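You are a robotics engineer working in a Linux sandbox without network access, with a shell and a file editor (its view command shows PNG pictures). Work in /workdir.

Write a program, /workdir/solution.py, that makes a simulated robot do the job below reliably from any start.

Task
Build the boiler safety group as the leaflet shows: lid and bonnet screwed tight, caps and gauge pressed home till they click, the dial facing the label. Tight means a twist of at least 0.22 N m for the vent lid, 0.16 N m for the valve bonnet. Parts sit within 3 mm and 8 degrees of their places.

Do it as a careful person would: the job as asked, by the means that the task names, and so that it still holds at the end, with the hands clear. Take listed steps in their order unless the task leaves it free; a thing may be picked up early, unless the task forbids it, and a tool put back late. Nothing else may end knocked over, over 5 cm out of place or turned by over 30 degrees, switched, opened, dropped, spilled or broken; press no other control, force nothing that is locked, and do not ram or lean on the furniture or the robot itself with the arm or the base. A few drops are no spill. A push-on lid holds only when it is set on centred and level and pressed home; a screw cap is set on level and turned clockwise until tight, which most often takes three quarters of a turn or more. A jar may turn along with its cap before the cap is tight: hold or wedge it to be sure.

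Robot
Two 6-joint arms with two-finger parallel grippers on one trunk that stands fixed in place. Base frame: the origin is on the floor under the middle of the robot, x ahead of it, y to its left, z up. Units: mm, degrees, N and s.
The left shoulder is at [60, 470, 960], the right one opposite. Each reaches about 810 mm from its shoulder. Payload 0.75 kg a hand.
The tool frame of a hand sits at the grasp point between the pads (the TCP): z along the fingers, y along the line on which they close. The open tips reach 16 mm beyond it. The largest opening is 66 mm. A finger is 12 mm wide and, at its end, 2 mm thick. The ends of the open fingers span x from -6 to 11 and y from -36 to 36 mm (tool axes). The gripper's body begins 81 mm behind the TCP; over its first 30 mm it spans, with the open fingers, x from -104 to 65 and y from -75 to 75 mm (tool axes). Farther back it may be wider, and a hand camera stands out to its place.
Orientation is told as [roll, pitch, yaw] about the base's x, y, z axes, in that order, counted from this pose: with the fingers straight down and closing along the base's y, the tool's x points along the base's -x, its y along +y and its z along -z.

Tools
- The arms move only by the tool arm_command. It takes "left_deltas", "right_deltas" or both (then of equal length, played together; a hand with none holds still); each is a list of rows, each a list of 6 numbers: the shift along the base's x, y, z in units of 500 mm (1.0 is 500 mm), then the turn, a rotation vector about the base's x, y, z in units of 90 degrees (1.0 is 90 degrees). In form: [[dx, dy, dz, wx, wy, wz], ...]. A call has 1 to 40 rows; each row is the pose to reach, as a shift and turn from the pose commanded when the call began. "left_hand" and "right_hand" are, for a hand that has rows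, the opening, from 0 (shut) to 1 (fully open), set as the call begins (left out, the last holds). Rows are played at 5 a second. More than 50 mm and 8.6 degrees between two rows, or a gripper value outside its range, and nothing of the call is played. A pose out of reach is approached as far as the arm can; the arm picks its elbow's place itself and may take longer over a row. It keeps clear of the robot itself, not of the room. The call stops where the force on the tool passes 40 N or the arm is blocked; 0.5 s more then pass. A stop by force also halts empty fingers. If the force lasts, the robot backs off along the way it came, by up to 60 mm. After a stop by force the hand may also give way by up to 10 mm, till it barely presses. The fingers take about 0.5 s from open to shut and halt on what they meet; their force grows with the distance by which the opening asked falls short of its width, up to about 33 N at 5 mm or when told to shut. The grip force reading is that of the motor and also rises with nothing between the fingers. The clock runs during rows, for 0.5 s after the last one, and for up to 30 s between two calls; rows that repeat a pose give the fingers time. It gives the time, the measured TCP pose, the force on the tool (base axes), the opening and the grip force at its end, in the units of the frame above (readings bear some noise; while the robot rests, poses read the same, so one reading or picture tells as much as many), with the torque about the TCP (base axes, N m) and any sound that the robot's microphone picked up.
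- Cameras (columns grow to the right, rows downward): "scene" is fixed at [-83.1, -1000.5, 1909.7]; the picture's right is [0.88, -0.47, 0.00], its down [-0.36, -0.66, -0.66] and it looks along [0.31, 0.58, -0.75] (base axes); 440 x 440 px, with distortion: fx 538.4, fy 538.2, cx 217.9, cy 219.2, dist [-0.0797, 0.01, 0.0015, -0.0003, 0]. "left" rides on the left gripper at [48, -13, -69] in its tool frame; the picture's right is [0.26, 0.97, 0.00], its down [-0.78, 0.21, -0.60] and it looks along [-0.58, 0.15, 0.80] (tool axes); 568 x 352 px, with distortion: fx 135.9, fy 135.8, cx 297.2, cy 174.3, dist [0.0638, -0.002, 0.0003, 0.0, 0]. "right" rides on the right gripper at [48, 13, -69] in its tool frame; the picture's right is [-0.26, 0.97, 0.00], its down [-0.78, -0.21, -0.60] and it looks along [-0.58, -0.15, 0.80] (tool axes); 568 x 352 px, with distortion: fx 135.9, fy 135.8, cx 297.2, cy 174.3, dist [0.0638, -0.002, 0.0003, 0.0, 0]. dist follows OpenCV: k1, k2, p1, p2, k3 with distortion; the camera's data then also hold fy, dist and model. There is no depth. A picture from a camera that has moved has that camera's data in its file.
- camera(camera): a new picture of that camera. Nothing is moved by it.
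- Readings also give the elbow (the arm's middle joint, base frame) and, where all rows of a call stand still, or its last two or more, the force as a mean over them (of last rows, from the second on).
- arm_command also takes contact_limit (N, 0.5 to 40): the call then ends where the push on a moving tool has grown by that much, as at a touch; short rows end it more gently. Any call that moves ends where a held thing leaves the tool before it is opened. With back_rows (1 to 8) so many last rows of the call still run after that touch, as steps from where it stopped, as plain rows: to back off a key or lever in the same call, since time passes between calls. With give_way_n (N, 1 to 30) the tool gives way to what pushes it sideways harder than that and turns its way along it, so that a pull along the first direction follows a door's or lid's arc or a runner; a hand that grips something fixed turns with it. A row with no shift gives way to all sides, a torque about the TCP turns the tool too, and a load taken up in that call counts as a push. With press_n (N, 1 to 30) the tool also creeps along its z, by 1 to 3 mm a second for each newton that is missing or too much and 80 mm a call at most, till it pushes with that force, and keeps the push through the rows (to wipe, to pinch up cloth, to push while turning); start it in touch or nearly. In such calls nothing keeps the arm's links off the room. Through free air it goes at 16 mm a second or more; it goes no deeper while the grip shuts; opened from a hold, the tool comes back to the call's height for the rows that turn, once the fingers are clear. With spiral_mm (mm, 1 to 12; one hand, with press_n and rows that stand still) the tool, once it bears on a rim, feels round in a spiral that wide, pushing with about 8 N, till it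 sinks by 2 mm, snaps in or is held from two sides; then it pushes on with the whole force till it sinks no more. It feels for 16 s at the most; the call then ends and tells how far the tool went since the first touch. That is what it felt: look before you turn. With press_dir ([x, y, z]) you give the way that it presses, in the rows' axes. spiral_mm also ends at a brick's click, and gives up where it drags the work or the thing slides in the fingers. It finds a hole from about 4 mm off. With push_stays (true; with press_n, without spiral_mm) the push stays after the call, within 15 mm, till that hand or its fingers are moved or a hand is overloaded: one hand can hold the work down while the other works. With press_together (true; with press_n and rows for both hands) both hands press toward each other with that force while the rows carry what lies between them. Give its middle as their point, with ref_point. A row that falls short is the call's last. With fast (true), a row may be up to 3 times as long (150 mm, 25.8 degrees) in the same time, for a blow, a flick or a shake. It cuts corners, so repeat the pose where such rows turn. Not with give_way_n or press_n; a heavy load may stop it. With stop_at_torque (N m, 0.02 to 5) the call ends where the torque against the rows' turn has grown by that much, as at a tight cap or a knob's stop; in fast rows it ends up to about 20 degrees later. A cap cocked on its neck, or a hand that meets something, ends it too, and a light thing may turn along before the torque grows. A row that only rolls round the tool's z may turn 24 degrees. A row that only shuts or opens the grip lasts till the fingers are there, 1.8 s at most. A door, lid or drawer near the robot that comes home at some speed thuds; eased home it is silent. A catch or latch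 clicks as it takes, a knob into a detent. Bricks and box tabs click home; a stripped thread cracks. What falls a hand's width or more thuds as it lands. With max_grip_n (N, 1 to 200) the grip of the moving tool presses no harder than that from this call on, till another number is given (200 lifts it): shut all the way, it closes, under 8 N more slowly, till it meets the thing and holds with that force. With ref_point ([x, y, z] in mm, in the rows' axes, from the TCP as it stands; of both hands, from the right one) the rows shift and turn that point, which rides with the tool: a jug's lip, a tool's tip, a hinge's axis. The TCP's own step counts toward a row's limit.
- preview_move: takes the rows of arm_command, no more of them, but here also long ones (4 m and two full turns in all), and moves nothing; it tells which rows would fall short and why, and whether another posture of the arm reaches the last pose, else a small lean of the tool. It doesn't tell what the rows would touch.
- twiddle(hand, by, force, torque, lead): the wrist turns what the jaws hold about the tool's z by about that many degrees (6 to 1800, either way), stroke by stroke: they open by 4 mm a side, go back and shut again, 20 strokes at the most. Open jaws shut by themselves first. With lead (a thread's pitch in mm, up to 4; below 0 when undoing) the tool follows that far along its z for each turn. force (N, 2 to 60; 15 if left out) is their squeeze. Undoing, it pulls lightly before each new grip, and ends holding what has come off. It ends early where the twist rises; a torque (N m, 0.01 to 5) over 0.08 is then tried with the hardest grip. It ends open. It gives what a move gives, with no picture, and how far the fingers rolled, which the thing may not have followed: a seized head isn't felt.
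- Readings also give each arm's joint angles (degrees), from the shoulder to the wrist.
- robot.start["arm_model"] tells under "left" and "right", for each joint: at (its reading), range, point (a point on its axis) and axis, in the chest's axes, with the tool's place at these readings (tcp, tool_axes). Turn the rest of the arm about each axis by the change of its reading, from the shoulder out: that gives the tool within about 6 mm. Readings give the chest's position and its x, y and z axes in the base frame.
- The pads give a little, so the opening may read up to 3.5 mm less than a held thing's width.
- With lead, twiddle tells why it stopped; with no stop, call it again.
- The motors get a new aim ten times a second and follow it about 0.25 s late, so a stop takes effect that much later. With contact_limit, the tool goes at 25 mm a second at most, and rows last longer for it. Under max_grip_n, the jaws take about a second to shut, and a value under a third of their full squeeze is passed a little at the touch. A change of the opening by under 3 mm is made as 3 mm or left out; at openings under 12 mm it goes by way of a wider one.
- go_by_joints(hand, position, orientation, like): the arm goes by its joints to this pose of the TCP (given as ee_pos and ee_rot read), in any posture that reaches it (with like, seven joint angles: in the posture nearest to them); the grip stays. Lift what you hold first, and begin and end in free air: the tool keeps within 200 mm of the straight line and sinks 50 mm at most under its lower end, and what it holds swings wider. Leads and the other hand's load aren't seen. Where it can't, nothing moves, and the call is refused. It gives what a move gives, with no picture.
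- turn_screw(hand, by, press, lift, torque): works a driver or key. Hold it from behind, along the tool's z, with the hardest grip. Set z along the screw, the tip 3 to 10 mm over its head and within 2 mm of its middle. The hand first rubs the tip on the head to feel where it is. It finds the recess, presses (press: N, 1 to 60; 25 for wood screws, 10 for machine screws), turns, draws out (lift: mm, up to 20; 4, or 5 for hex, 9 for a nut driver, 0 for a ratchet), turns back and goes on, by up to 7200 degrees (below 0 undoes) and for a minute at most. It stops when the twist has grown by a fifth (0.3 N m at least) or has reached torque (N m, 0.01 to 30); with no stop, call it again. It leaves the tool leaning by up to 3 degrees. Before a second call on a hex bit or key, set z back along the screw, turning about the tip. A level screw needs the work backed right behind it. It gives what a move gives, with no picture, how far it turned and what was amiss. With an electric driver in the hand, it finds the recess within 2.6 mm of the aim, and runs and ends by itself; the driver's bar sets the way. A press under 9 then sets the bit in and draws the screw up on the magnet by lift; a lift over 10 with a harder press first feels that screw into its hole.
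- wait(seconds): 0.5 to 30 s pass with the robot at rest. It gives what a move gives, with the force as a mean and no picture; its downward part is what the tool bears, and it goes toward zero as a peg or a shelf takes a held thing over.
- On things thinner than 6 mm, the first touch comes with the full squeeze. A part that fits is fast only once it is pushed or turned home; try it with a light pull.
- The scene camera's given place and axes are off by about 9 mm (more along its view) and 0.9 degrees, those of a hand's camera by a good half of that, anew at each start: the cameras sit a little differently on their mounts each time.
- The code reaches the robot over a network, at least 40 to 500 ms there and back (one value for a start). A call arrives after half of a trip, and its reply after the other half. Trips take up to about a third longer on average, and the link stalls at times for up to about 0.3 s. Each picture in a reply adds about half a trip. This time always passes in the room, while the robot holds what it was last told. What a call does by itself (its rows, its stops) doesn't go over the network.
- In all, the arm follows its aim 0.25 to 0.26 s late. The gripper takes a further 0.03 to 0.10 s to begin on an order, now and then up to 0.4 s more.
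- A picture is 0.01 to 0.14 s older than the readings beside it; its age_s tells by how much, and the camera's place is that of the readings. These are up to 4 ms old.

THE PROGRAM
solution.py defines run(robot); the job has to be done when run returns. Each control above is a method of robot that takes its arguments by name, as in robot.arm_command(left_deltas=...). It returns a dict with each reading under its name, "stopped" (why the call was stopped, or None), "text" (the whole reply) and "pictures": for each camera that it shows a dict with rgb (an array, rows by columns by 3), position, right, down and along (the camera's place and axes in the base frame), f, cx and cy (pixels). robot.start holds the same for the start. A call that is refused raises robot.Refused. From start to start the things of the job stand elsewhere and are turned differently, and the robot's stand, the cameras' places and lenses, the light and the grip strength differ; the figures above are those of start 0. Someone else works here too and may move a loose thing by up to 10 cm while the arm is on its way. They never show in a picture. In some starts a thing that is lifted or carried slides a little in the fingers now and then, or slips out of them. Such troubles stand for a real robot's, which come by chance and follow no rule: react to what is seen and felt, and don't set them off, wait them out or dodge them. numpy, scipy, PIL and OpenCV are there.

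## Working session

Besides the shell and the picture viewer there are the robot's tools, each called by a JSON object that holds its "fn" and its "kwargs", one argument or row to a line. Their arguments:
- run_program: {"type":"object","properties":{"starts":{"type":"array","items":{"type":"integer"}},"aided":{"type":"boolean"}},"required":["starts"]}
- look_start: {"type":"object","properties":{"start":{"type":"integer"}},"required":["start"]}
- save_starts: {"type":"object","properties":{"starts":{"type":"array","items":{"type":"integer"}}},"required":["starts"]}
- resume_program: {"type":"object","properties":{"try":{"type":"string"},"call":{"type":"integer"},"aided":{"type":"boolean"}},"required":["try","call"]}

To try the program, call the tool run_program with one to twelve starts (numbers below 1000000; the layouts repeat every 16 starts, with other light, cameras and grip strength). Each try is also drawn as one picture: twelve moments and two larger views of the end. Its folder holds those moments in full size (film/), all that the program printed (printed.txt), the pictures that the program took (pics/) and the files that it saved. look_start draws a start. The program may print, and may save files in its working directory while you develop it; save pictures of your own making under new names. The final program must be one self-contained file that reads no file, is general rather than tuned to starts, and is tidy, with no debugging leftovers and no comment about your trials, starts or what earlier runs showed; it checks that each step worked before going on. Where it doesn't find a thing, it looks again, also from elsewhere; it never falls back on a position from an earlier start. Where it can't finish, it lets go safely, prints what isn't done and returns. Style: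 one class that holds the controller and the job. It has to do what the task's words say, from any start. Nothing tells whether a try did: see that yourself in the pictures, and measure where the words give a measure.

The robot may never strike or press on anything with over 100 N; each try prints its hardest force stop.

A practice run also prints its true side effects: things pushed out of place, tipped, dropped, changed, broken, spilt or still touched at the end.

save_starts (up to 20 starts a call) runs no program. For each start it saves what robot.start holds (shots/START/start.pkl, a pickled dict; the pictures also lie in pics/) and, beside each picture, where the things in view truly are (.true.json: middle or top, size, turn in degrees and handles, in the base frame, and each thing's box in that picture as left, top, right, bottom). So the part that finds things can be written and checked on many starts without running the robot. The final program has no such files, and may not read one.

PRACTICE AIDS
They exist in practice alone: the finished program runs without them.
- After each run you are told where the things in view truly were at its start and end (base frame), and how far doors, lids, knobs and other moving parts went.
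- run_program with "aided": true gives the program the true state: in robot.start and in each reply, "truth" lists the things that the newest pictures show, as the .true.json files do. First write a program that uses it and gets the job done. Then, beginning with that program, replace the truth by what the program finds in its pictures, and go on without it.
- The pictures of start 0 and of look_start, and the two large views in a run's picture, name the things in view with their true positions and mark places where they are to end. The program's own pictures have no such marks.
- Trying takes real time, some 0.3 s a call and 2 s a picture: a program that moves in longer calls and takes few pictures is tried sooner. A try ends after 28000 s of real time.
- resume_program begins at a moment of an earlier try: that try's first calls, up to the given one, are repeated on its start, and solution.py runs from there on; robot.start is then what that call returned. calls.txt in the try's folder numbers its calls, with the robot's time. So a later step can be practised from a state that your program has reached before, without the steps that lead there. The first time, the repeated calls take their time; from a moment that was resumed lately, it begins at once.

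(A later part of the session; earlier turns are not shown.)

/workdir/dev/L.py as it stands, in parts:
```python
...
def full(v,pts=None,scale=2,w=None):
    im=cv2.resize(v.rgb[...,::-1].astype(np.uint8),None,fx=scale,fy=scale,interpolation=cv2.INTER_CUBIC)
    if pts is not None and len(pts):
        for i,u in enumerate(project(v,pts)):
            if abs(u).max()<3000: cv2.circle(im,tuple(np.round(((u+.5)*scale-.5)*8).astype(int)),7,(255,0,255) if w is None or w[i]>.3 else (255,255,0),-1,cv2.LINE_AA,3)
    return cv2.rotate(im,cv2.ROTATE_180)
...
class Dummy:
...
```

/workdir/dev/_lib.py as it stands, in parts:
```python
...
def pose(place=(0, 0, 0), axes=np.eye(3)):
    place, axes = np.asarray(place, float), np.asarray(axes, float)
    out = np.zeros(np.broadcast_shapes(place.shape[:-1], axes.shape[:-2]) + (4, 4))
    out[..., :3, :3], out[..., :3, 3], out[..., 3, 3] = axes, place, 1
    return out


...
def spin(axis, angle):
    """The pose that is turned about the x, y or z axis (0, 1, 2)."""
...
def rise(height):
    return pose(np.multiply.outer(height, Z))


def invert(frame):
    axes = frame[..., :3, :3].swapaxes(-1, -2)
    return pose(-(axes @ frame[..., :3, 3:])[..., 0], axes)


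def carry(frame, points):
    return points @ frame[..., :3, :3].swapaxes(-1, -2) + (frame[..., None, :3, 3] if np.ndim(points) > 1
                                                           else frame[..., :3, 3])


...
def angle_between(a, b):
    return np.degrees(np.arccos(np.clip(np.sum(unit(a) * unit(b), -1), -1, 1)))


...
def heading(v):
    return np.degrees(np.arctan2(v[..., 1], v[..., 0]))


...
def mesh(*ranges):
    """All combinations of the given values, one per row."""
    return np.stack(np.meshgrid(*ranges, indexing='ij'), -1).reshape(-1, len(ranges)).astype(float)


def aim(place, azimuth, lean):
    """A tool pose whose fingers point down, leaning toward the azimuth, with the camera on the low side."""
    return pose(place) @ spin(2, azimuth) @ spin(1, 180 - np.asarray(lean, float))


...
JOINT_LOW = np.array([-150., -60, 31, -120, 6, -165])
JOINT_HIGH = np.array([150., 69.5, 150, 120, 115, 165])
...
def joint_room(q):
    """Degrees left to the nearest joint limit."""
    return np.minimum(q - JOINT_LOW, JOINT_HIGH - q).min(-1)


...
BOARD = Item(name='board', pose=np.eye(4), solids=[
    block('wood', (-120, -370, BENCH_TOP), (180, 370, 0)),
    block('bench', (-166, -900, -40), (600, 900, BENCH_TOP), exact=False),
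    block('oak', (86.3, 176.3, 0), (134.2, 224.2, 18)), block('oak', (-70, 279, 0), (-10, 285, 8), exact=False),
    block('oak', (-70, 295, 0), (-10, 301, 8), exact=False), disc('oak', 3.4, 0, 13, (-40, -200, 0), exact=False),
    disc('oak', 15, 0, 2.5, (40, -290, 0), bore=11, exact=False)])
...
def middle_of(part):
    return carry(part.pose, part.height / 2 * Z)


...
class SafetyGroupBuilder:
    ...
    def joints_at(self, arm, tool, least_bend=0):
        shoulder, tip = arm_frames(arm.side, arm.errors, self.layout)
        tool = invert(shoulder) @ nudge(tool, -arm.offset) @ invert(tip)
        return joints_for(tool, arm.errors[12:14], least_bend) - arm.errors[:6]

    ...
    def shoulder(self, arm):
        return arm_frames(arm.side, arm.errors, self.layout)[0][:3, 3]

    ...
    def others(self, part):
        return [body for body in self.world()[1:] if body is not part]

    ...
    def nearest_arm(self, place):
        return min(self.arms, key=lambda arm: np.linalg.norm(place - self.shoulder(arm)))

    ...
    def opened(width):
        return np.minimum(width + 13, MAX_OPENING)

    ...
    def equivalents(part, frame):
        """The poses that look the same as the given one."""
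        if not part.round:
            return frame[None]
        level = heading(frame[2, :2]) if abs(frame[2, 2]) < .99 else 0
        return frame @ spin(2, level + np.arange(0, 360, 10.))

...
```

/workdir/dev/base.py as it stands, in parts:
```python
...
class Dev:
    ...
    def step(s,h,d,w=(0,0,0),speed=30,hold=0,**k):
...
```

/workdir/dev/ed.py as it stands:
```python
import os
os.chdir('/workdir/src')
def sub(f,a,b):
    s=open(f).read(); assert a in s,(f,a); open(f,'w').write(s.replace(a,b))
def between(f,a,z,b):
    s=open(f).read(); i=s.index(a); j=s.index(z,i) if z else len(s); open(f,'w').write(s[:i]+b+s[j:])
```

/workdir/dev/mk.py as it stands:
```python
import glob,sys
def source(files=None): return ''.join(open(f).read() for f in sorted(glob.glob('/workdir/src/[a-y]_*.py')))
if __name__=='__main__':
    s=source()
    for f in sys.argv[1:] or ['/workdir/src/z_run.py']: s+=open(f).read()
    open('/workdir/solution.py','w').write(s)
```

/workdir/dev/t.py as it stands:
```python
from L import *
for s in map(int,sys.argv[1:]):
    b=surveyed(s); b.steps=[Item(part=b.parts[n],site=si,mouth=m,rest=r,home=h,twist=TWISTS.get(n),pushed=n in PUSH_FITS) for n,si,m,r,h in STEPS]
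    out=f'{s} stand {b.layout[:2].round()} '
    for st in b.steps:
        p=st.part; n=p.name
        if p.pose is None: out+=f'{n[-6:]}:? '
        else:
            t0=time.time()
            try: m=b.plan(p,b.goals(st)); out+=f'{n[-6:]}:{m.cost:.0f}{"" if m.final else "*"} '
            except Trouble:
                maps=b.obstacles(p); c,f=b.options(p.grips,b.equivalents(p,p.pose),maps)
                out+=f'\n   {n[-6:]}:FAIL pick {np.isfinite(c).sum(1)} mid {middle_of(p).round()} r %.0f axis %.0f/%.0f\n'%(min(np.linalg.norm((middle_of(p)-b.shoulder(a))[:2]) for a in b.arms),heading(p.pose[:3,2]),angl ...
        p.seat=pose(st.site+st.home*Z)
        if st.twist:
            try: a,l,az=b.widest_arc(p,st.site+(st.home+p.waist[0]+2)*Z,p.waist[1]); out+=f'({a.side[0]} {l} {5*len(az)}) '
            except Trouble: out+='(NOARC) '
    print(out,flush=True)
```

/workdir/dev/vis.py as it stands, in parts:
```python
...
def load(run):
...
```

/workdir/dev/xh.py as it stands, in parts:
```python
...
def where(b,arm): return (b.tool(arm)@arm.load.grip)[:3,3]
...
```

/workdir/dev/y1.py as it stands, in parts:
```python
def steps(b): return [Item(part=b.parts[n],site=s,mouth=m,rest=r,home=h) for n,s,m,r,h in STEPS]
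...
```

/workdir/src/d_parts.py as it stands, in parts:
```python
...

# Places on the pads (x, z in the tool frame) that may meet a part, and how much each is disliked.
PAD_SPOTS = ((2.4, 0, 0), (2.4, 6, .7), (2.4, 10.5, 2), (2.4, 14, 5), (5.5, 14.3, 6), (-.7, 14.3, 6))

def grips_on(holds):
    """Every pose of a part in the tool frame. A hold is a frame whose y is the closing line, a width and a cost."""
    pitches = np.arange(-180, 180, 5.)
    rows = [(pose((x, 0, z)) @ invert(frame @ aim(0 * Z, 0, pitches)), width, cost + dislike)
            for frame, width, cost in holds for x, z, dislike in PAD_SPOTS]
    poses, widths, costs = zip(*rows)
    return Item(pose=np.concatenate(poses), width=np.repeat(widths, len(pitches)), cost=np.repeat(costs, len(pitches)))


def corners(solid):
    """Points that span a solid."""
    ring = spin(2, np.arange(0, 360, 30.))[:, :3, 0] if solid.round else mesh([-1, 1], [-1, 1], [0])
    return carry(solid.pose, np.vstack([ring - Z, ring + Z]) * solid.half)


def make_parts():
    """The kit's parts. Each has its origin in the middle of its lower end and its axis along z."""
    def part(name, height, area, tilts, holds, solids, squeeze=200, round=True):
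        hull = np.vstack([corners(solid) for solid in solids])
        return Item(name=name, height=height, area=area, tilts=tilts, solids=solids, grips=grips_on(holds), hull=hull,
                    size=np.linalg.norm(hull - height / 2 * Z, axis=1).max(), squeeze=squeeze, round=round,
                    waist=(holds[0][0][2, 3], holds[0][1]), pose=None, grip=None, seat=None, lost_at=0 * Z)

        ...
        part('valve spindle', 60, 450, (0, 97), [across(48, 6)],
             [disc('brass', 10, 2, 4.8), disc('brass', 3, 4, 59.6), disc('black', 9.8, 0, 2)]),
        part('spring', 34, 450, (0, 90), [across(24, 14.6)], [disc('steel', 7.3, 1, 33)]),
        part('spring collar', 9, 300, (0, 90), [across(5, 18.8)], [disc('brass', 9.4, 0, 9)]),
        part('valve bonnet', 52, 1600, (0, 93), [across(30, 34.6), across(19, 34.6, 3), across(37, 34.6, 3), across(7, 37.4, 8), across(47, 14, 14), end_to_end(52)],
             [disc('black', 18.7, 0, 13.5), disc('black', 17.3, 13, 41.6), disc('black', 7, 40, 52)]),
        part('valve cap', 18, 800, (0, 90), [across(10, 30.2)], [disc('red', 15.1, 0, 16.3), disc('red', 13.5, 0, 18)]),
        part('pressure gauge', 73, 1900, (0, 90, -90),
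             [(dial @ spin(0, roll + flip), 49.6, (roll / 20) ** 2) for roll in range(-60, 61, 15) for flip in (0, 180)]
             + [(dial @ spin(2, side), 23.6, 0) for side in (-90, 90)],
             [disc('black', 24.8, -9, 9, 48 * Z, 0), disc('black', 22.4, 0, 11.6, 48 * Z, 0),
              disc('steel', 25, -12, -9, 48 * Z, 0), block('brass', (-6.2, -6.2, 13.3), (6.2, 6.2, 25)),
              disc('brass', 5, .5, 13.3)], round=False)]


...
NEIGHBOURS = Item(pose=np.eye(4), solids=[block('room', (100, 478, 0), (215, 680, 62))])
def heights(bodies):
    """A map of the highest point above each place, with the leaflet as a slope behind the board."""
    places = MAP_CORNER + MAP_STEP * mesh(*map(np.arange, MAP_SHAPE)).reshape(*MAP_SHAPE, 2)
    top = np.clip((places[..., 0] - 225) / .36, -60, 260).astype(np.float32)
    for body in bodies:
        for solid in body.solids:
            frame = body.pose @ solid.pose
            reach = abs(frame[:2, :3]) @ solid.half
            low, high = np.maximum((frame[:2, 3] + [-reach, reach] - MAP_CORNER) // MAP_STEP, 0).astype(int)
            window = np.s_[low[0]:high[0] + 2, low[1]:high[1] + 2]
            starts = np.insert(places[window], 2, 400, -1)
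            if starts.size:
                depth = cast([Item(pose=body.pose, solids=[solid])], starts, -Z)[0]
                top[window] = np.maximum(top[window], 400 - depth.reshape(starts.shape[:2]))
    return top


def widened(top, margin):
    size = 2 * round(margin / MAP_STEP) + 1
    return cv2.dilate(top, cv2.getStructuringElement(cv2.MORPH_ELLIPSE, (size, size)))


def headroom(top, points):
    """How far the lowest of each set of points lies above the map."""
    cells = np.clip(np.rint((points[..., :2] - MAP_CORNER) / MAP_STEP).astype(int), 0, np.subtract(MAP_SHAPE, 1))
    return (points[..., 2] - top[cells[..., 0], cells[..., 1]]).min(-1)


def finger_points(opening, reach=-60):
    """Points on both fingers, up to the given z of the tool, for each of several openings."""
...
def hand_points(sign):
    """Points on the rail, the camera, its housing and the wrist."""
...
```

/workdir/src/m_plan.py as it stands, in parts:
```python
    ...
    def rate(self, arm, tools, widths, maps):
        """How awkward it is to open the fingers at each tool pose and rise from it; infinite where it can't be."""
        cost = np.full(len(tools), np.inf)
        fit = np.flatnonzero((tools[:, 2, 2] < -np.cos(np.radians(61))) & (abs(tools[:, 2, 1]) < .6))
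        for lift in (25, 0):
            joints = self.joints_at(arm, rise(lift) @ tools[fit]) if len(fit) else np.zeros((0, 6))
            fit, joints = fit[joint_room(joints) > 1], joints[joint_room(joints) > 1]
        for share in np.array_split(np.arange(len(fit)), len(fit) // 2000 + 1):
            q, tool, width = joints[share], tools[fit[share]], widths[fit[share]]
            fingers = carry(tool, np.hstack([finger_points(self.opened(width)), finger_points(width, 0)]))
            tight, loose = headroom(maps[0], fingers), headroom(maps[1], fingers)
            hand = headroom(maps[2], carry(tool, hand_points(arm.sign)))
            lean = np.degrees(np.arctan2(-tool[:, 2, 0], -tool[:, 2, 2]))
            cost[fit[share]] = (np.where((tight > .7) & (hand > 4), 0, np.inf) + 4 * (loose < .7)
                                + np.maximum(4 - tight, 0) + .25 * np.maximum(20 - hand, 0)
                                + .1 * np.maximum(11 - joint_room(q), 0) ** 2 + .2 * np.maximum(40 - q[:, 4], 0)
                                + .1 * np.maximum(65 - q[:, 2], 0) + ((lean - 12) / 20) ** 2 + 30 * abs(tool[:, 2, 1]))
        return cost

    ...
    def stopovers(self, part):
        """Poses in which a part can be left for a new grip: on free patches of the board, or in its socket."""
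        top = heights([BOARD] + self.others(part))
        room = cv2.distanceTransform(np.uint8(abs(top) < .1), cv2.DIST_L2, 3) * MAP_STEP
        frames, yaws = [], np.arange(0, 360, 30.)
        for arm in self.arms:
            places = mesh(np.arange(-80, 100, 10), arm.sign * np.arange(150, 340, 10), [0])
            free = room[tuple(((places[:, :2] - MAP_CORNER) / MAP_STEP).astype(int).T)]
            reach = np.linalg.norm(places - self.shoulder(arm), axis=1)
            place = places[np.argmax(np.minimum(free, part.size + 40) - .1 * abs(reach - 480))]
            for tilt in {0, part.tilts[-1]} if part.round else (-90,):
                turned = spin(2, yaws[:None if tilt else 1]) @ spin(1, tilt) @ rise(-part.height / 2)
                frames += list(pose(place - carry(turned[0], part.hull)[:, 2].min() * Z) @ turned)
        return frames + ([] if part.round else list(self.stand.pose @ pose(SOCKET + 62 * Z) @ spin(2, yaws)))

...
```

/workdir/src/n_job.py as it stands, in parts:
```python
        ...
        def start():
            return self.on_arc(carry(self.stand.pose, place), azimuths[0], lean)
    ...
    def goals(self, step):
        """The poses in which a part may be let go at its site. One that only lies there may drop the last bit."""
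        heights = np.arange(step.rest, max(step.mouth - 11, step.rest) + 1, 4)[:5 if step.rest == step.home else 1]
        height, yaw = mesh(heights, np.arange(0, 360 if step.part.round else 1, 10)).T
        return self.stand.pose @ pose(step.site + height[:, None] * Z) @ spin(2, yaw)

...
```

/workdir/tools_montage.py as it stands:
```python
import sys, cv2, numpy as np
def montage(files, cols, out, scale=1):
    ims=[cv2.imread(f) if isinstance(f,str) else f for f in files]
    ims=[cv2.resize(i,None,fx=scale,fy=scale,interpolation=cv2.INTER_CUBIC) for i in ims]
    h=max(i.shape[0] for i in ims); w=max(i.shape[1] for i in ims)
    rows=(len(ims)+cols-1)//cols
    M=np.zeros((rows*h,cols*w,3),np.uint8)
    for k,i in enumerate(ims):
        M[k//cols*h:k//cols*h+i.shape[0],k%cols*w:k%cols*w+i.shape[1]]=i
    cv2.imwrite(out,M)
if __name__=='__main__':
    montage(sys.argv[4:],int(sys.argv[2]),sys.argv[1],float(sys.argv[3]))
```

View /workdir/v/a.png

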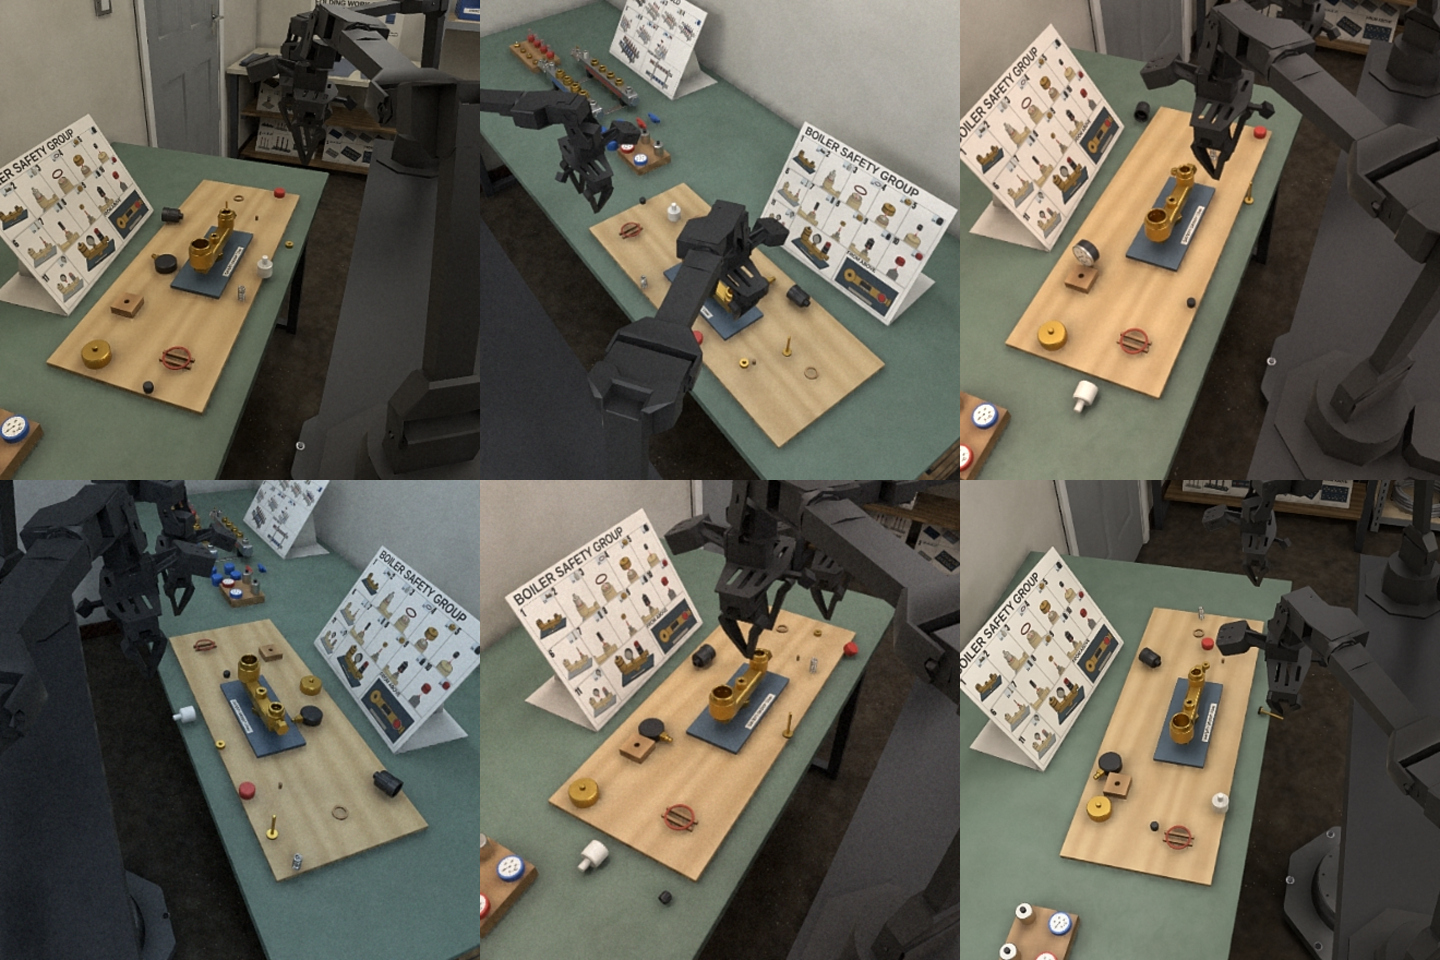

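```bash
cd /workdir/dev; ls ../shots/8 ../shots/8/pics; head -c 900 ../shots/8/pics/000_scene.true.json
```

```text
../shots/8:
pics
start.pkl

../shots/8/pics:
000_left.json
000_left.png
000_left.true.json
000_right.json
000_right.png
000_right.true.json
000_scene.json
000_scene.png
000_scene.true.json
{"time_s": 0.0, "things": [{"name": "float", "centre": [470.0, 535.0, 737.0], "size": [33.0, 33.0, 48.0], "yaw": 2.0, "tilt": 90, "foot_top_z": [713.0, 760.0], "box": [103, 349, 126, 379]}, {"name": "fibre washer", "centre": [433.0, 410.0, 741.0], "size": [50.0, 50.0, 3.0], "yaw": -90.0, "tilt": 0, "foot_top_z": [740.0, 743.0], "box": [146, 300, 173, 325]}, {"name": "valve spindle", "centre": [342.0, -6.0, 750.0], "size": [20.0, 20.0, 60.0], "yaw": 66.0, "tilt": 0, "foot_top_z": [720.0, 780.0], "box": [261, 166, 269, 187]}, {"name": "spring", "centre": [459.0, -100.0, 749.0], "size": [15.0, 15.0, 34.0], "yaw": 149.0, "tilt": 0, "foot_top_z": [732.0, 766.0], "box": [229, 136, 235, 147]}, {"name": "spring collar", "centre": [525.0, -25.0, 736.0], "size": [19.0, 19.0, 9.0], "yaw": 82.0, "tilt": 0, "foot_top_z": [732.0, 741.0], "box": [193, 153, 199, 161]}, {"name": "vent lid", "centre": [57
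```

```bash
cd /workdir/dev; cat > q2.py <<'E'
import json,glob
def truth(s):
    T={}
    for f in glob.glob(f'/workdir/shots/{s}/pics/*.true.json'):
        for t in json.load(open(f))['things']: T[t['name']]=t
    return T
if __name__=='__main__':
  print(list(truth(8)), truth(3).get('leaflet'))
  for s in range(16):
    T=truth(s); k=T['safety group stand']['centre']; print(s,k[:2],*[f"{n.split()[-1]}{[round(T[n]['centre'][i]-[k[0],k[1],732][i]) for i in range(3)]} y{T[n]['yaw']:.0f} t{T[n].get('tilt')}" for n in ('pressure gauge','valve bonnet','leaflet') if n in T])
E
python q2.py
```

```text
['float', 'fibre washer', 'valve spindle', 'spring', 'spring collar', 'vent lid', 'vent cap', 'valve bonnet', 'valve cap', 'pressure gauge', 'safety group stand', 'safety group kit board'] {'name': 'leaflet', 'centre': [730.0, 132.0, 853.0], 'size': [420.0, 193.0, 265.0], 'yaw': -89.0, 'tilt': 0, 'foot_top_z': [720.0, 985.0], 'box': [137, 173, 307, 312]}
0 [473.0, -30.0] gauge[165, -66, 12] y93 t90 bonnet[148, -167, 18] y157 t93
1 [523.0, -30.0] gauge[152, 177, 12] y121 t90 bonnet[138, -102, 18] y-75 t93
2 [473.0, 120.0] gauge[148, 331, 12] y-178 t90 bonnet[117, -163, 18] y-126 t93
3 [423.0, 70.0] gauge[142, 341, 12] y113 t90 bonnet[135, -16, 18] y93 t93 leaflet[307, 62, 121] y-89 t0
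4 [473.0, 20.0] gauge[104, 54, 12] y-114 t90 bonnet[163, -123, 18] y-169 t93
5 [473.0, 20.0] gauge[159, 32, 12] y83 t90 bonnet[88, -501, 6] y-117 t93 leaflet[333, 41, 121] y-98 t0
6 [523.0, -80.0] gauge[155, 270, 12] y-154 t90 bonnet[164, -25, 18] y-9 t93
7 [523.0, -30.0] gauge[108, -52, 12] y-95 t90 bonnet[146, -138, 18] y-85 t93
8 [473.0, 120.0] gauge[111, 165, 36] y165 t0 bonnet[214, -331, 6] y15 t93
9 [423.0, 70.0] gauge[200, 239, 6] y-2 t90 bonnet[112, -195, 18] y-172 t93
10 [523.0, 120.0] gauge[167, 60, 12] y68 t90 bonnet[169, -18, 17] y179 t90
11 [573.0, 20.0] gauge[146, 190, 36] y59 t0 bonnet[132, -224, 18] y-11 t93
12 [573.0, 20.0] gauge[114, 136, 12] y26 t90 bonnet[161, -251, 18] y48 t93
13 [523.0, 70.0] gauge[87, -54, 15] y93 t95 bonnet[148, -268, 18] y110 t93
14 [473.0, 70.0] gauge[100, 152, 12] y85 t90 bonnet[139, -81, 18] y83 t93
15 [523.0, -30.0] gauge[146, 162, 12] y-28 t90 bonnet[131, -160, 18] y152 t93
```

```bash
cd /workdir/dev; cat >> L.py <<'E'

from q2 import truth
def synth(s):
    r=Dummy(); r.start=pickle.load(open(f'/workdir/shots/{s}/start.pkl','rb')); b=SafetyGroupBuilder(r); T=truth(s); k=T['safety group stand']['centre']; b.layout=np.array([k[0],k[1],732,0.])
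    for n,p in b.parts.items():
        if n not in T: continue
        t=T[n]; f=spin(2,t['yaw']-90)@spin(1,t['tilt']) if t['tilt'] else spin(2,t['yaw']+90)
        h=carry(f,p.hull); p.pose=pose(np.array(t['centre'])-[k[0],k[1],732]-(h.max(0)+h.min(0))/2)@f
    return b
E
cat > e_.py <<'E'
from ed import *
sub('n_job.py',"heights = np.arange(step.rest, max(step.mouth - 11, step.rest) + 1, 4)[:5 if step.rest == step.home else 1]","heights = np.arange(step.rest, step.mouth - 5, 4)[:5 if step.rest == step.home else 1]")
sub('d_parts.py',"top = np.clip((places[..., 0] - 225) / .36, -60, 260).astype(np.float32)","top = np.float32(np.where(abs(places[..., 1] - 40) < 310, np.clip((places[..., 0] - 225) / .36, -60, 260), -60))")
E
python e_.py; cat > q3.py <<'E'
from L import *
def clear(b,p,grips,arm):
    top=heights([BOARD,NEIGHBOURS]+b.others(p)); maps=[widened(top,m) for m in (2,4,6,10)]
    tools=(b.equivalents(p,p.pose)[:,None]@invert(grips.pose)).reshape(-1,4,4); w=np.tile(grips.width,len(tools)//len(grips.width)); idx=np.arange(len(tools))%len(grips.width)
    ok=(tools[:,2,2]<-.45)&(abs(tools[:,2,1])<.6); tools,w,idx=tools[ok],w[ok],idx[ok]
    ok=(joint_room(b.joints_at(arm,tools))>1)&(joint_room(b.joints_at(arm,rise(25)@tools))>1); tools,w,idx=tools[ok],w[ok],idx[ok]
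    if not len(tools): return 'noreach'
    f=headroom(maps[0],carry(tools,np.hstack([finger_points(b.opened(w)),finger_points(w,0)])))>.7; tools,w,idx=tools[f],w[f],idx[f]
    if not len(tools): return 'fingers'
    return [int(headroom(m,carry(tools,hand_points(arm.sign))).max()) for m in maps]
dial=rise(48)
G={'std':None,'tilt':grips_on([(dial@spin(0,r+f)@spin(2,t),49.6,0) for r in range(-60,61,15) for f in (0,180) for t in (-20,-10,10,20)]),
 'stem':grips_on([(rise(6)@spin(2,r),10,0) for r in range(0,360,10)]),'wide':grips_on([(dial@spin(0,r+f),49.6,0) for r in range(-70,71,5) for f in (0,180)])}
for s in map(int,sys.argv[1:]):
  for tower in (0,1):
    b=synth(s); p=b.parts['pressure gauge']
    if tower:
        for st in b.steps[:9]: st.part.seat=pose(st.site+st.home*Z)
    arm=b.nearest_arm(middle_of(p)); print(s,tower,'r %.0f'%np.linalg.norm((middle_of(p)-b.shoulder(arm))[:2]),{k:clear(b,p,g or p.grips,arm) for k,g in G.items()},flush=True)
E
python q3.py 0 1 2 3 4 5 6 7 9 10 12 13 14 15
```

```text
0 0 r 688 {'std': [43, 43, 43, 43], 'tilt': [43, 43, 43, 43], 'stem': [55, 55, 55, 55], 'wide': [43, 43, 43, 43]}
0 1 r 688 {'std': [43, 43, 43, 43], 'tilt': [50, 50, 50, 50], 'stem': [60, 60, 60, 60], 'wide': [43, 43, 43, 43]}
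1 0 r 696 {'std': [41, 41, 39, 39], 'tilt': [43, 43, 41, 38], 'stem': [35, 35, 35, 35], 'wide': [41, 41, 39, 39]}
1 1 r 696 {'std': [41, 41, 39, 39], 'tilt': [43, 43, 41, 38], 'stem': [35, 35, 35, 33], 'wide': [41, 41, 39, 39]}
2 0 r 562 {'std': [100, 100, 100, 94], 'tilt': [102, 101, 101, 100], 'stem': [99, 96, 90, 83], 'wide': [106, 106, 106, 100]}
2 1 r 562 {'std': [106, 106, 100, 100], 'tilt': [102, 101, 101, 100], 'stem': [99, 96, 92, 92], 'wide': [106, 106, 106, 100]}
3 0 r 509 {'std': [106, 106, 106, 100], 'tilt': [100, 100, 100, 98], 'stem': [92, 92, 89, 84], 'wide': [106, 106, 106, 106]}
3 1 r 509 {'std': [106, 106, 106, 106], 'tilt': [102, 102, 102, 100], 'stem': [97, 97, 97, 97], 'wide': [106, 106, 106, 106]}
4 0 r 654 {'std': [41, 10, 8, 3], 'tilt': [45, 26, 26, 24], 'stem': [46, 46, 46, 46], 'wide': [41, 34, 32, 24]}
4 1 r 654 {'std': [16, 7, 7, -1], 'tilt': [26, 25, 24, 24], 'stem': [46, 46, 46, 46], 'wide': [39, 34, 32, 24]}
5 0 r 708 {'std': [30, 30, 30, 30], 'tilt': [30, 30, 30, 29], 'stem': [51, 48, 48, 47], 'wide': [30, 30, 30, 30]}
5 1 r 708 {'std': [30, 30, 30, 30], 'tilt': [34, 34, 34, 34], 'stem': [53, 53, 53, 53], 'wide': [30, 30, 30, 30]}
6 0 r 683 {'std': [62, 62, 62, 61], 'tilt': [66, 65, 65, 64], 'stem': [42, 42, 42, 42], 'wide': [62, 62, 62, 61]}
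6 1 r 683 {'std': [66, 66, 66, 61], 'tilt': [67, 67, 67, 66], 'stem': [42, 42, 42, 42], 'wide': [66, 66, 66, 61]}
7 0 r 690 {'std': [-1, -9, -13, -13], 'tilt': [3, 0, -2, -11], 'stem': [33, 33, 33, 33], 'wide': [-1, -9, -10, -13]}
7 1 r 690 {'std': [-34, -58, -58, -58], 'tilt': [-22, -27, -38, -49], 'stem': [33, 33, 22, 3], 'wide': [-34, -54, -56, -56]}
9 0 r 586 {'std': [63, 55, 55, 53], 'tilt': [65, 64, 64, 50], 'stem': [68, 66, 60, 50], 'wide': [63, 55, 55, 53]}
9 1 r 586 {'std': [63, 61, 61, 55], 'tilt': [65, 64, 64, 63], 'stem': [68, 66, 60, 50], 'wide': [65, 62, 61, 56]}
10 0 r 692 {'std': [43, 43, 43, 43], 'tilt': [43, 43, 43, 41], 'stem': [54, 54, 54, 54], 'wide': [43, 43, 43, 43]}
10 1 r 692 {'std': [43, 43, 43, 43], 'tilt': [43, 43, 43, 43], 'stem': [58, 54, 54, 54], 'wide': [43, 43, 43, 43]}
12 0 r 697 {'std': [39, 39, 39, 30], 'tilt': [36, 29, 21, 21], 'stem': [66, 66, 66, 66], 'wide': [39, 39, 39, 34]}
12 1 r 697 {'std': [39, 39, 39, 30], 'tilt': [29, 21, 21, 21], 'stem': [66, 66, 66, 62], 'wide': [39, 39, 39, 34]}
13 0 r 713 {'std': 'fingers', 'tilt': [-36, -39, -39, -39], 'stem': 'fingers', 'wide': 'fingers'}
13 1 r 713 {'std': 'fingers', 'tilt': [-39, -39, -39, -41], 'stem': 'fingers', 'wide': 'fingers'}
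14 0 r 569 {'std': [89, 89, 89, 89], 'tilt': [86, 84, 83, 81], 'stem': [89, 89, 89, 89], 'wide': [89, 89, 89, 89]}
14 1 r 569 {'std': [89, 89, 89, 89], 'tilt': [86, 84, 83, 81], 'stem': [89, 89, 89, 89], 'wide': [89, 89, 89, 89]}
15 0 r 700 {'std': [24, 24, 24, 24], 'tilt': [38, 38, 38, 29], 'stem': 'noreach', 'wide': [35, 35, 35, 35]}
15 1 r 700 {'std': [24, 24, 24, 24], 'tilt': [38, 38, 38, 29], 'stem': 'noreach', 'wide': [35, 35, 35, 35]}
```

```bash
cd /workdir/dev; cat > e_.py <<'E'
from ed import *
between('d_parts.py','def grips_on','def corners','''def touches(solid, points):
    """Which sets of points reach into a solid."""
    local = abs(carry(invert(solid.pose), points))
    if solid.round:
        local[..., :2] = np.hypot(local[..., :1], local[..., 1:2])
    return np.all(local < solid.half, -1).any(-1)


def grips_on(holds, solids):
    """Every pose of a part in the tool frame. A hold is a frame whose y is the closing line, a width and a cost."""
    pitch, spot = mesh(np.arange(-180, 180, 5), range(len(PAD_SPOTS))).T
    spots, rows = PAD_SPOTS[spot.astype(int)], []
    for frame, width, cost in holds:
        tools = frame @ aim(0 * Z, 0, pitch) @ pose(-spots[:, :3])
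        fingers = carry(tools, finger_points(width + 5, -40))
        free = ~np.any([touches(solid, fingers) for solid in solids], 0)
        rows.append((invert(tools[free]), np.full(free.sum(), width), cost + spots[free, 3]))
    poses, widths, costs = map(np.concatenate, zip(*rows))
    return Item(pose=poses, width=widths, cost=costs)


''')
between('d_parts.py','# Places on the pads','def touches','''# Places on the pads (in the tool frame) that may meet a part, and how much each is disliked.
PAD_SPOTS = np.array([[2.4, 0, 0, 0], [2.4, 0, 6, .7], [2.4, 0, 10.5, 2], [2.4, 0, 14, 5], [5.5, 0, 14.3, 6],
                      [-.7, 0, 14.3, 6]])


''')
sub('d_parts.py','grips=grips_on(holds), hull=hull','grips=grips_on(holds, solids), hull=hull')
sub('d_parts.py','''for roll in range(-60, 61, 15) for flip in (0, 180)]
             + [(dial @ spin(2, side), 23.6, 0) for side in (-90, 90)],''','''for roll in range(-70, 71, 10) for flip in (0, 180)]
             + [(dial @ spin(2, side), 23.6, 0) for side in (-90, 90)]
             + [(rise(6.5) @ spin(2, roll), 10, 25) for roll in range(0, 360, 15)],''')
between('m_plan.py','            hand = headroom(maps[2]','            lean =','''            near, far = (headroom(top, carry(tool, hand_points(arm.sign))) for top in maps[1:])
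''')
sub('m_plan.py','(hand > 4)','(near > 4)'); sub('m_plan.py','.25 * np.maximum(20 - hand, 0)','.25 * np.clip(20 - far, 0, 60)')
os.chdir('/workdir/dev'); between('t.py','    b=surveyed','    out=','    b=synth(s)\n'); sub('t.py','''{"" if m.final else "*"} ''','''{"" if m.final else "*w%.0f/%.0fs"%(m.width,time.time()-t0)} ''')
E
python e_.py; python -c "
from L import *
t=time.time(); P=make_parts(); print(time.time()-t,[len(p.grips.cost) for p in P])"; python t.py 0 1 2 3 4 5 6 7 > o1.txt 2>&1 & sleep 1; python t.py 8 9 10 11 12 13 14 15 > o2.txt 2>&1; wait; cat o1.txt o2.txt
```

```text
1.1298408508300781 [646, 432, 432, 432, 426, 432, 432, 2238, 432, 16688]
0 stand [473. -30.] float:5 washer:12 nt lid:2 (l 15 145) nt cap:9 pindle:0 spring:7 collar:7 bonnet:40*w35/12s (r 5 145) ve cap:2 
    gauge:FAIL pick [  0 121] mid [165. -67.  12.] r 688 axis 3/90

1 stand [523. -30.] float:6 washer:13 nt lid:5 (l 35 130) nt cap:10 pindle:0 spring:7 collar:8 bonnet:25 (r 15 145) ve cap:3 
    gauge:FAIL pick [52  0] mid [151. 173.  12.] r 696 axis 31/90

2 stand [473. 120.] float:5 washer:11 nt lid:2 (l 0 145) nt cap:7 pindle:3 spring:10 collar:11 bonnet:54 (l 15 145) ve cap:6  gauge:18 
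3 stand [423.  70.] float:5 washer:11 nt lid:2 (l 0 145) nt cap:7 pindle:0 spring:7 collar:8 bonnet:48*w35/13s (r 15 145) ve cap:3 
    gauge:FAIL pick [1659    0] mid [142. 337.  12.] r 509 axis 23/90

4 stand [473.  20.] float:5 washer:11 nt lid:2 (l 10 145) nt cap:8 pindle:0 spring:10 collar:7 bonnet:63*w35/12s (r 15 145) ve cap:3 
    gauge:FAIL pick [13  0] mid [104.  49.  12.] r 654 axis 156/90

5 stand [473.  20.] float:5 washer:11 nt lid:3 (l 10 145) nt cap:8 pindle:0 spring:7 collar:8 bonnet:15 (r 15 145) ve cap:3 
    gauge:FAIL pick [31  0] mid [159.  33.  12.] r 708 axis -7/90

6 stand [523. -80.] float:7 washer:14 nt lid:5 (r 40 115) nt cap:12 pindle:0 spring:7 collar:7 bonnet:47 (r 10 145) ve cap:2  gauge:34 
7 stand [523. -30.] float:6 washer:13 nt lid:27 (l 35 130) nt cap:10 pindle:0 spring:11 collar:8 bonnet:18 (r 15 145) ve cap:3 
    gauge:FAIL pick [0 3] mid [108. -53.  12.] r 690 axis 175/90

8 stand [473. 120.] float:15 washer:11 nt lid:2 (l 0 145) nt cap:8 pindle:0 spring:10 collar:11 bonnet:64*w35/13s (l 15 145) ve cap:6  gauge:1 
9 stand [423.  70.] float:5 washer:11 nt lid:2 (l 0 145) nt cap:7 pindle:0 spring:7 collar:8 bonnet:38*w35/13s (r 15 145) ve cap:3 
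    gauge:FAIL pick [259   0] mid [200. 239.   6.] r 586 axis -92/90

10 stand [523. 120.] float:5 washer:11 nt lid:4 (l 5 145) nt cap:8 pindle:1 spring:12 collar:11 
   bonnet:FAIL pick [0 0] mid [169. -18.  17.] r 732 axis 89/90
(l 35 130) ve cap:8 
    gauge:FAIL pick [113   0] mid [167.  64.  12.] r 692 axis -22/90

11 stand [573.  20.] float:6 washer:13 nt lid:4 (l 30 115) nt cap:10 pindle:3 spring:10 collar:11 bonnet:36 (r 45 115) ve cap:7  gauge:75*w50/3s 
12 stand [573.  20.] float:6 washer:13 nt lid:4 (l 30 115) nt cap:10 pindle:3 spring:10 collar:15 bonnet:118*w37/7s (r 45 115) ve cap:6 
    gauge:FAIL pick [54  0] mid [109. 136.  12.] r 697 axis -64/90

13 stand [523.  70.] float:15 washer:11 nt lid:24 (l 10 145) nt cap:8 pindle:3 spring:10 collar:10 bonnet:44*w35/10s (r 40 115) ve cap:6 
    gauge:FAIL pick [0 0] mid [ 86. -55.  16.] r 713 axis 3/95

14 stand [473.  70.] float:15 washer:11 nt lid:2 (l 0 145) nt cap:19 pindle:1 spring:8 collar:9 bonnet:75*w35/11s (r 30 130) ve cap:8 
    gauge:FAIL pick [175   0] mid [100. 153.  12.] r 569 axis -5/90

15 stand [523. -30.] float:6 washer:13 nt lid:4 (l 35 130) nt cap:10 pindle:53*w6/3s spring:7 collar:8 bonnet:45*w35/11s (r 15 145) ve cap:3 
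    gauge:FAIL pick [0 0] mid [151. 163.  12.] r 700 axis -118/90
```

```bash
cd /workdir/dev; cat > e_.py <<'E'
from ed import *
sub('m_plan.py',"if part.round else (-90,):","if part.round else (np.copysign(90, -part.pose[2, 0] - .3),):")
os.chdir('/workdir/dev')
sub('L.py',"        h=carry(f,p.hull);","""        if t['tilt'] and not p.round: f=f@spin(2,180)
        S=pickle.load(open('/workdir/dev/surv.pkl','rb')).get(s,{}).get(n)
        if t['tilt'] and p.round and S is not None: f=pose(0*Z,S[:3,:3])
        h=carry(f,p.hull);""")
E
python e_.py; python t.py 0 1 2 3 4 5 6 7 > o1.txt 2>&1 & sleep 1; python t.py 8 9 10 11 12 13 14 15 > o2.txt 2>&1; wait; cat o1.txt o2.txt
```

```text
0 stand [473. -30.] float:5 washer:12 nt lid:2 (l 15 145) nt cap:9 pindle:0 spring:7 collar:7 bonnet:14 (r 5 145) ve cap:2  gauge:89*w50/4s 
1 stand [523. -30.] float:6 washer:13 nt lid:5 (l 35 130) nt cap:10 pindle:0 spring:7 collar:8 bonnet:40 (r 15 145) ve cap:3  gauge:95*w50/5s 
2 stand [473. 120.] float:5 washer:11 nt lid:2 (l 0 145) nt cap:7 pindle:3 spring:10 collar:11 bonnet:15 (l 15 145) ve cap:6  gauge:44*w50/5s 
3 stand [423.  70.] float:5 washer:11 nt lid:2 (l 0 145) nt cap:7 pindle:0 spring:7 collar:8 bonnet:18 (r 15 145) ve cap:3  gauge:65*w50/5s 
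4 stand [473.  20.] float:5 washer:11 nt lid:2 (l 10 145) nt cap:8 pindle:0 spring:10 collar:7 bonnet:18 (r 15 145) ve cap:3  gauge:105*w50/5s 
5 stand [473.  20.] float:5 washer:11 nt lid:3 (l 10 145) nt cap:8 pindle:0 spring:7 collar:8 bonnet:17 (r 15 145) ve cap:3  gauge:88*w50/5s 
6 stand [523. -80.] float:7 washer:14 nt lid:5 (r 40 115) nt cap:12 pindle:0 spring:7 collar:7 bonnet:47 (r 10 145) ve cap:2  gauge:67*w50/4s 
7 stand [523. -30.] float:6 washer:13 nt lid:27 (l 35 130) nt cap:10 pindle:0 spring:11 collar:8 bonnet:38 (r 15 145) ve cap:3  gauge:159*w10/4s 
8 stand [473. 120.] float:15 washer:11 nt lid:2 (l 0 145) nt cap:8 pindle:0 spring:10 collar:11 bonnet:64*w35/12s (l 15 145) ve cap:6  gauge:1 
9 stand [423.  70.] float:5 washer:11 nt lid:2 (l 0 145) nt cap:7 pindle:0 spring:7 collar:8 bonnet:12 (r 15 145) ve cap:3  gauge:78*w50/4s 
10 stand [523. 120.] float:5 washer:11 nt lid:4 (l 5 145) nt cap:8 pindle:1 spring:12 collar:11 bonnet:51 (l 35 130) ve cap:8  gauge:78*w50/4s 
11 stand [573.  20.] float:6 washer:13 nt lid:4 (l 30 115) nt cap:10 pindle:3 spring:10 collar:11 bonnet:56*w35/11s (r 45 115) ve cap:7  gauge:75*w50/4s 
12 stand [573.  20.] float:6 washer:13 nt lid:4 (l 30 115) nt cap:10 pindle:3 spring:10 collar:15 bonnet:114*w37/8s (r 45 115) ve cap:6  gauge:119*w50/3s 
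13 stand [523.  70.] float:15 washer:11 nt lid:24 (l 10 145) nt cap:8 pindle:3 spring:10 collar:10 bonnet:60*w52/11s (r 40 115) ve cap:6 
    gauge:FAIL pick [0 0] mid [ 87. -55.  16.] r 713 axis 3/95

14 stand [473.  70.] float:18 washer:11 nt lid:2 (l 0 145) nt cap:7 pindle:1 spring:8 collar:9 bonnet:71*w35/11s (r 30 130) ve cap:7  gauge:78*w50/4s 
15 stand [523. -30.] float:6 washer:13 nt lid:4 (l 35 130) nt cap:10 pindle:0 spring:7 collar:8 bonnet:27 (r 15 145) ve cap:3 
    gauge:FAIL pick [0 0] mid [151. 163.  12.] r 700 axis -118/90
```

```bash
cd /workdir/dev; cat > q4.py <<'E'
from L import *
rng=np.random.default_rng(0)
def search(b,p,arm,kind,N=60000):
    top=heights([BOARD,NEIGHBOURS]+b.others(p)); maps=[widened(top,m) for m in (2,4)]
    U=lambda a,c:rng.uniform(a,c,N)
    if kind=='dial': par=np.c_[U(-180,180),U(-6,6),U(-5,5),U(-15,15)]; h=rise(48)@spin(0,par[:,0])@pose(np.c_[par[:,1],0*par[:,1],par[:,2]])@spin(2,par[:,3]); w=49.6
    else: par=np.c_[U(-180,180),U(3,9)]; h=rise(par[:,1])@spin(2,par[:,0]); w=10
    sp=U(6,14); t=h@aim(0*Z,0,U(-180,180))@pose(np.c_[-2.4+0*sp,0*sp,-sp]); T=p.pose@t; ok=(T[:,2,2]<-.45)&(abs(T[:,2,1])<.75); t,T,par,sp=t[ok],T[ok],par[ok],sp[ok]
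    q=b.joints_at(arm,rise(10)@T); ok=(q[:,2]>22)&(np.delete(np.minimum(q-JOINT_LOW,JOINT_HIGH-q),2,1).min(1)>1); t,T,par,sp,q=t[ok],T[ok],par[ok],sp[ok],q[ok]
    if not len(t): return print(arm.side,kind,'noreach')
    ok=~np.any([touches(s,carry(t,finger_points(w+7,-40))) for s in p.solids],0); t,T,par,sp,q=t[ok],T[ok],par[ok],sp[ok],q[ok]
    if not len(t): return print(arm.side,kind,'self')
    f=headroom(maps[0],carry(T,finger_points(w+10))); hd=headroom(maps[1],carry(T,hand_points(arm.sign))); sc=np.minimum(np.minimum(f*2,hd),(q[:,2]-24))
    for i in np.argsort(-sc)[:3]: print(arm.side,kind,par[i].round(),'spot %.0f f %.1f hand %.0f q3 %.0f lean %.0f az %.0f roll %.2f'%(sp[i],f[i],hd[i],q[i,2],angle_between(T[i,:3,2],-Z),heading(T[i,:3,2]),T[i,2,1]))
for s in map(int,sys.argv[1:]):
  for tower in (0,1):
    b=synth(s); p=b.parts['pressure gauge']; print('--',s,tower,p.pose[:3,3].round(),carry(p.pose,48*Z).round())
    for st in b.steps[:9]:
        if tower: st.part.seat=pose(st.site+st.home*Z)
        else: st.part.pose=None
    for arm in b.arms:
        for kind in ('dial','stem'): search(b,p,arm,kind)
E
python q4.py 13 15 | grep -v noreach
```

```text
-- 13 0 [ 50. -56.  19.] [ 98. -54.  15.]
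left dial [127.   5.   2.   2.] spot 13 f 9.8 hand -18 q3 42 lean 44 az -57 roll -0.11
left dial [161.   2.   4.  13.] spot 8 f 0.6 hand -19 q3 42 lean 42 az -33 roll -0.26
left dial [145.   2.  -4.  14.] spot 13 f 2.1 hand -20 q3 41 lean 44 az -50 roll -0.30
left stem [151.   8.] spot 13 f -7.7 hand -21 q3 41 lean 32 az -56 roll -0.49
left stem [153.   7.] spot 7 f -10.9 hand -15 q3 37 lean 31 az -54 roll -0.46
left stem [-26.   7.] spot 6 f -11.7 hand -13 q3 39 lean 30 az -49 roll 0.43
right dial [27.  1.  1. 15.] spot 14 f -29.8 hand -54 q3 47 lean 53 az 42 roll -0.29
right dial [22.  2. -0.  8.] spot 14 f -18.3 hand -63 q3 51 lean 59 az 31 roll -0.18
right dial [-149.    1.    3.  -14.] spot 13 f -4.1 hand -67 q3 48 lean 54 az 46 roll 0.28
right stem [-140.    8.] spot 11 f -9.9 hand -8 q3 41 lean 43 az 65 roll 0.64
right stem [-137.    9.] spot 10 f -16.6 hand -12 q3 45 lean 45 az 65 roll 0.68
right stem [-153.    4.] spot 14 f -31.7 hand -16 q3 37 lean 34 az 47 roll 0.45
-- 13 1 [ 50. -56.  19.] [ 98. -54.  15.]
left dial [125.   3.   2.   3.] spot 12 f 5.6 hand -24 q3 44 lean 47 az -58 roll -0.12
left dial [131.   4.   3.   6.] spot 14 f 9.0 hand -31 q3 40 lean 43 az -57 roll -0.17
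left dial [141.   2.   1.  13.] spot 14 f 3.6 hand -32 q3 46 lean 45 az -52 roll -0.29
left stem [147.   7.] spot 12 f -29.3 hand -42 q3 47 lean 35 az -57 roll -0.54
left stem [-31.   4.] spot 11 f -24.9 hand -59 q3 38 lean 32 az -68 roll 0.52
left stem [147.   4.] spot 12 f -28.3 hand -59 q3 47 lean 35 az -59 roll -0.54
right dial [21.  1. -5. 13.] spot 12 f -10.7 hand -85 q3 50 lean 55 az 34 roll -0.25
right dial [-154.    2.    3.  -14.] spot 10 f 1.2 hand -120 q3 48 lean 55 az 39 roll 0.28
right dial [-149.    6.   -3.   -4.] spot 14 f -11.7 hand -121 q3 47 lean 55 az 38 roll 0.11
right stem [-133.    8.] spot 12 f -4.3 hand -53 q3 43 lean 48 az 71 roll 0.72
right stem [-134.    4.] spot 14 f -36.0 hand -50 q3 42 lean 46 az 73 roll 0.71
right stem [-136.    3.] spot 14 f -49.6 hand -50 q3 44 lean 45 az 70 roll 0.69
-- 15 0 [168. 195.  12.] [145. 152.  12.]
left dial [-125.    6.    2.   -6.] spot 13 f 9.4 hand 25 q3 50 lean 46 az -57 roll 0.10
left dial [-120.    5.   -4.   -2.] spot 12 f 9.2 hand 21 q3 50 lean 48 az -56 roll 0.03
left dial [59.  5. -0.  7.] spot 13 f 8.4 hand 19 q3 50 lean 41 az -51 roll -0.12
left stem [34.  7.] spot 14 f 3.2 hand 43 q3 39 lean 35 az -47 roll -0.55
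left stem [-149.    5.] spot 14 f 3.2 hand 53 q3 37 lean 31 az -31 roll 0.52
left stem [33.  5.] spot 13 f 2.5 hand 46 q3 39 lean 34 az -40 roll -0.55
-- 15 1 [168. 195.  12.] [145. 152.  12.]
left dial [-119.    5.    0.   -1.] spot 10 f 8.6 hand 25 q3 48 lean 45 az -56 roll 0.01
left dial [64.  5.  1.  2.] spot 14 f 12.0 hand 36 q3 40 lean 36 az -52 roll -0.03
left dial [-107.    6.   -4.   -4.] spot 12 f 9.7 hand 16 q3 61 lean 51 az -42 roll 0.07
left stem [-147.    6.] spot 14 f 2.9 hand 46 q3 39 lean 34 az -44 roll 0.54
left stem [32.  7.] spot 14 f 2.8 hand 49 q3 39 lean 33 az -38 roll -0.54
left stem [32.  6.] spot 13 f 2.4 hand 52 q3 38 lean 32 az -29 roll -0.53
```

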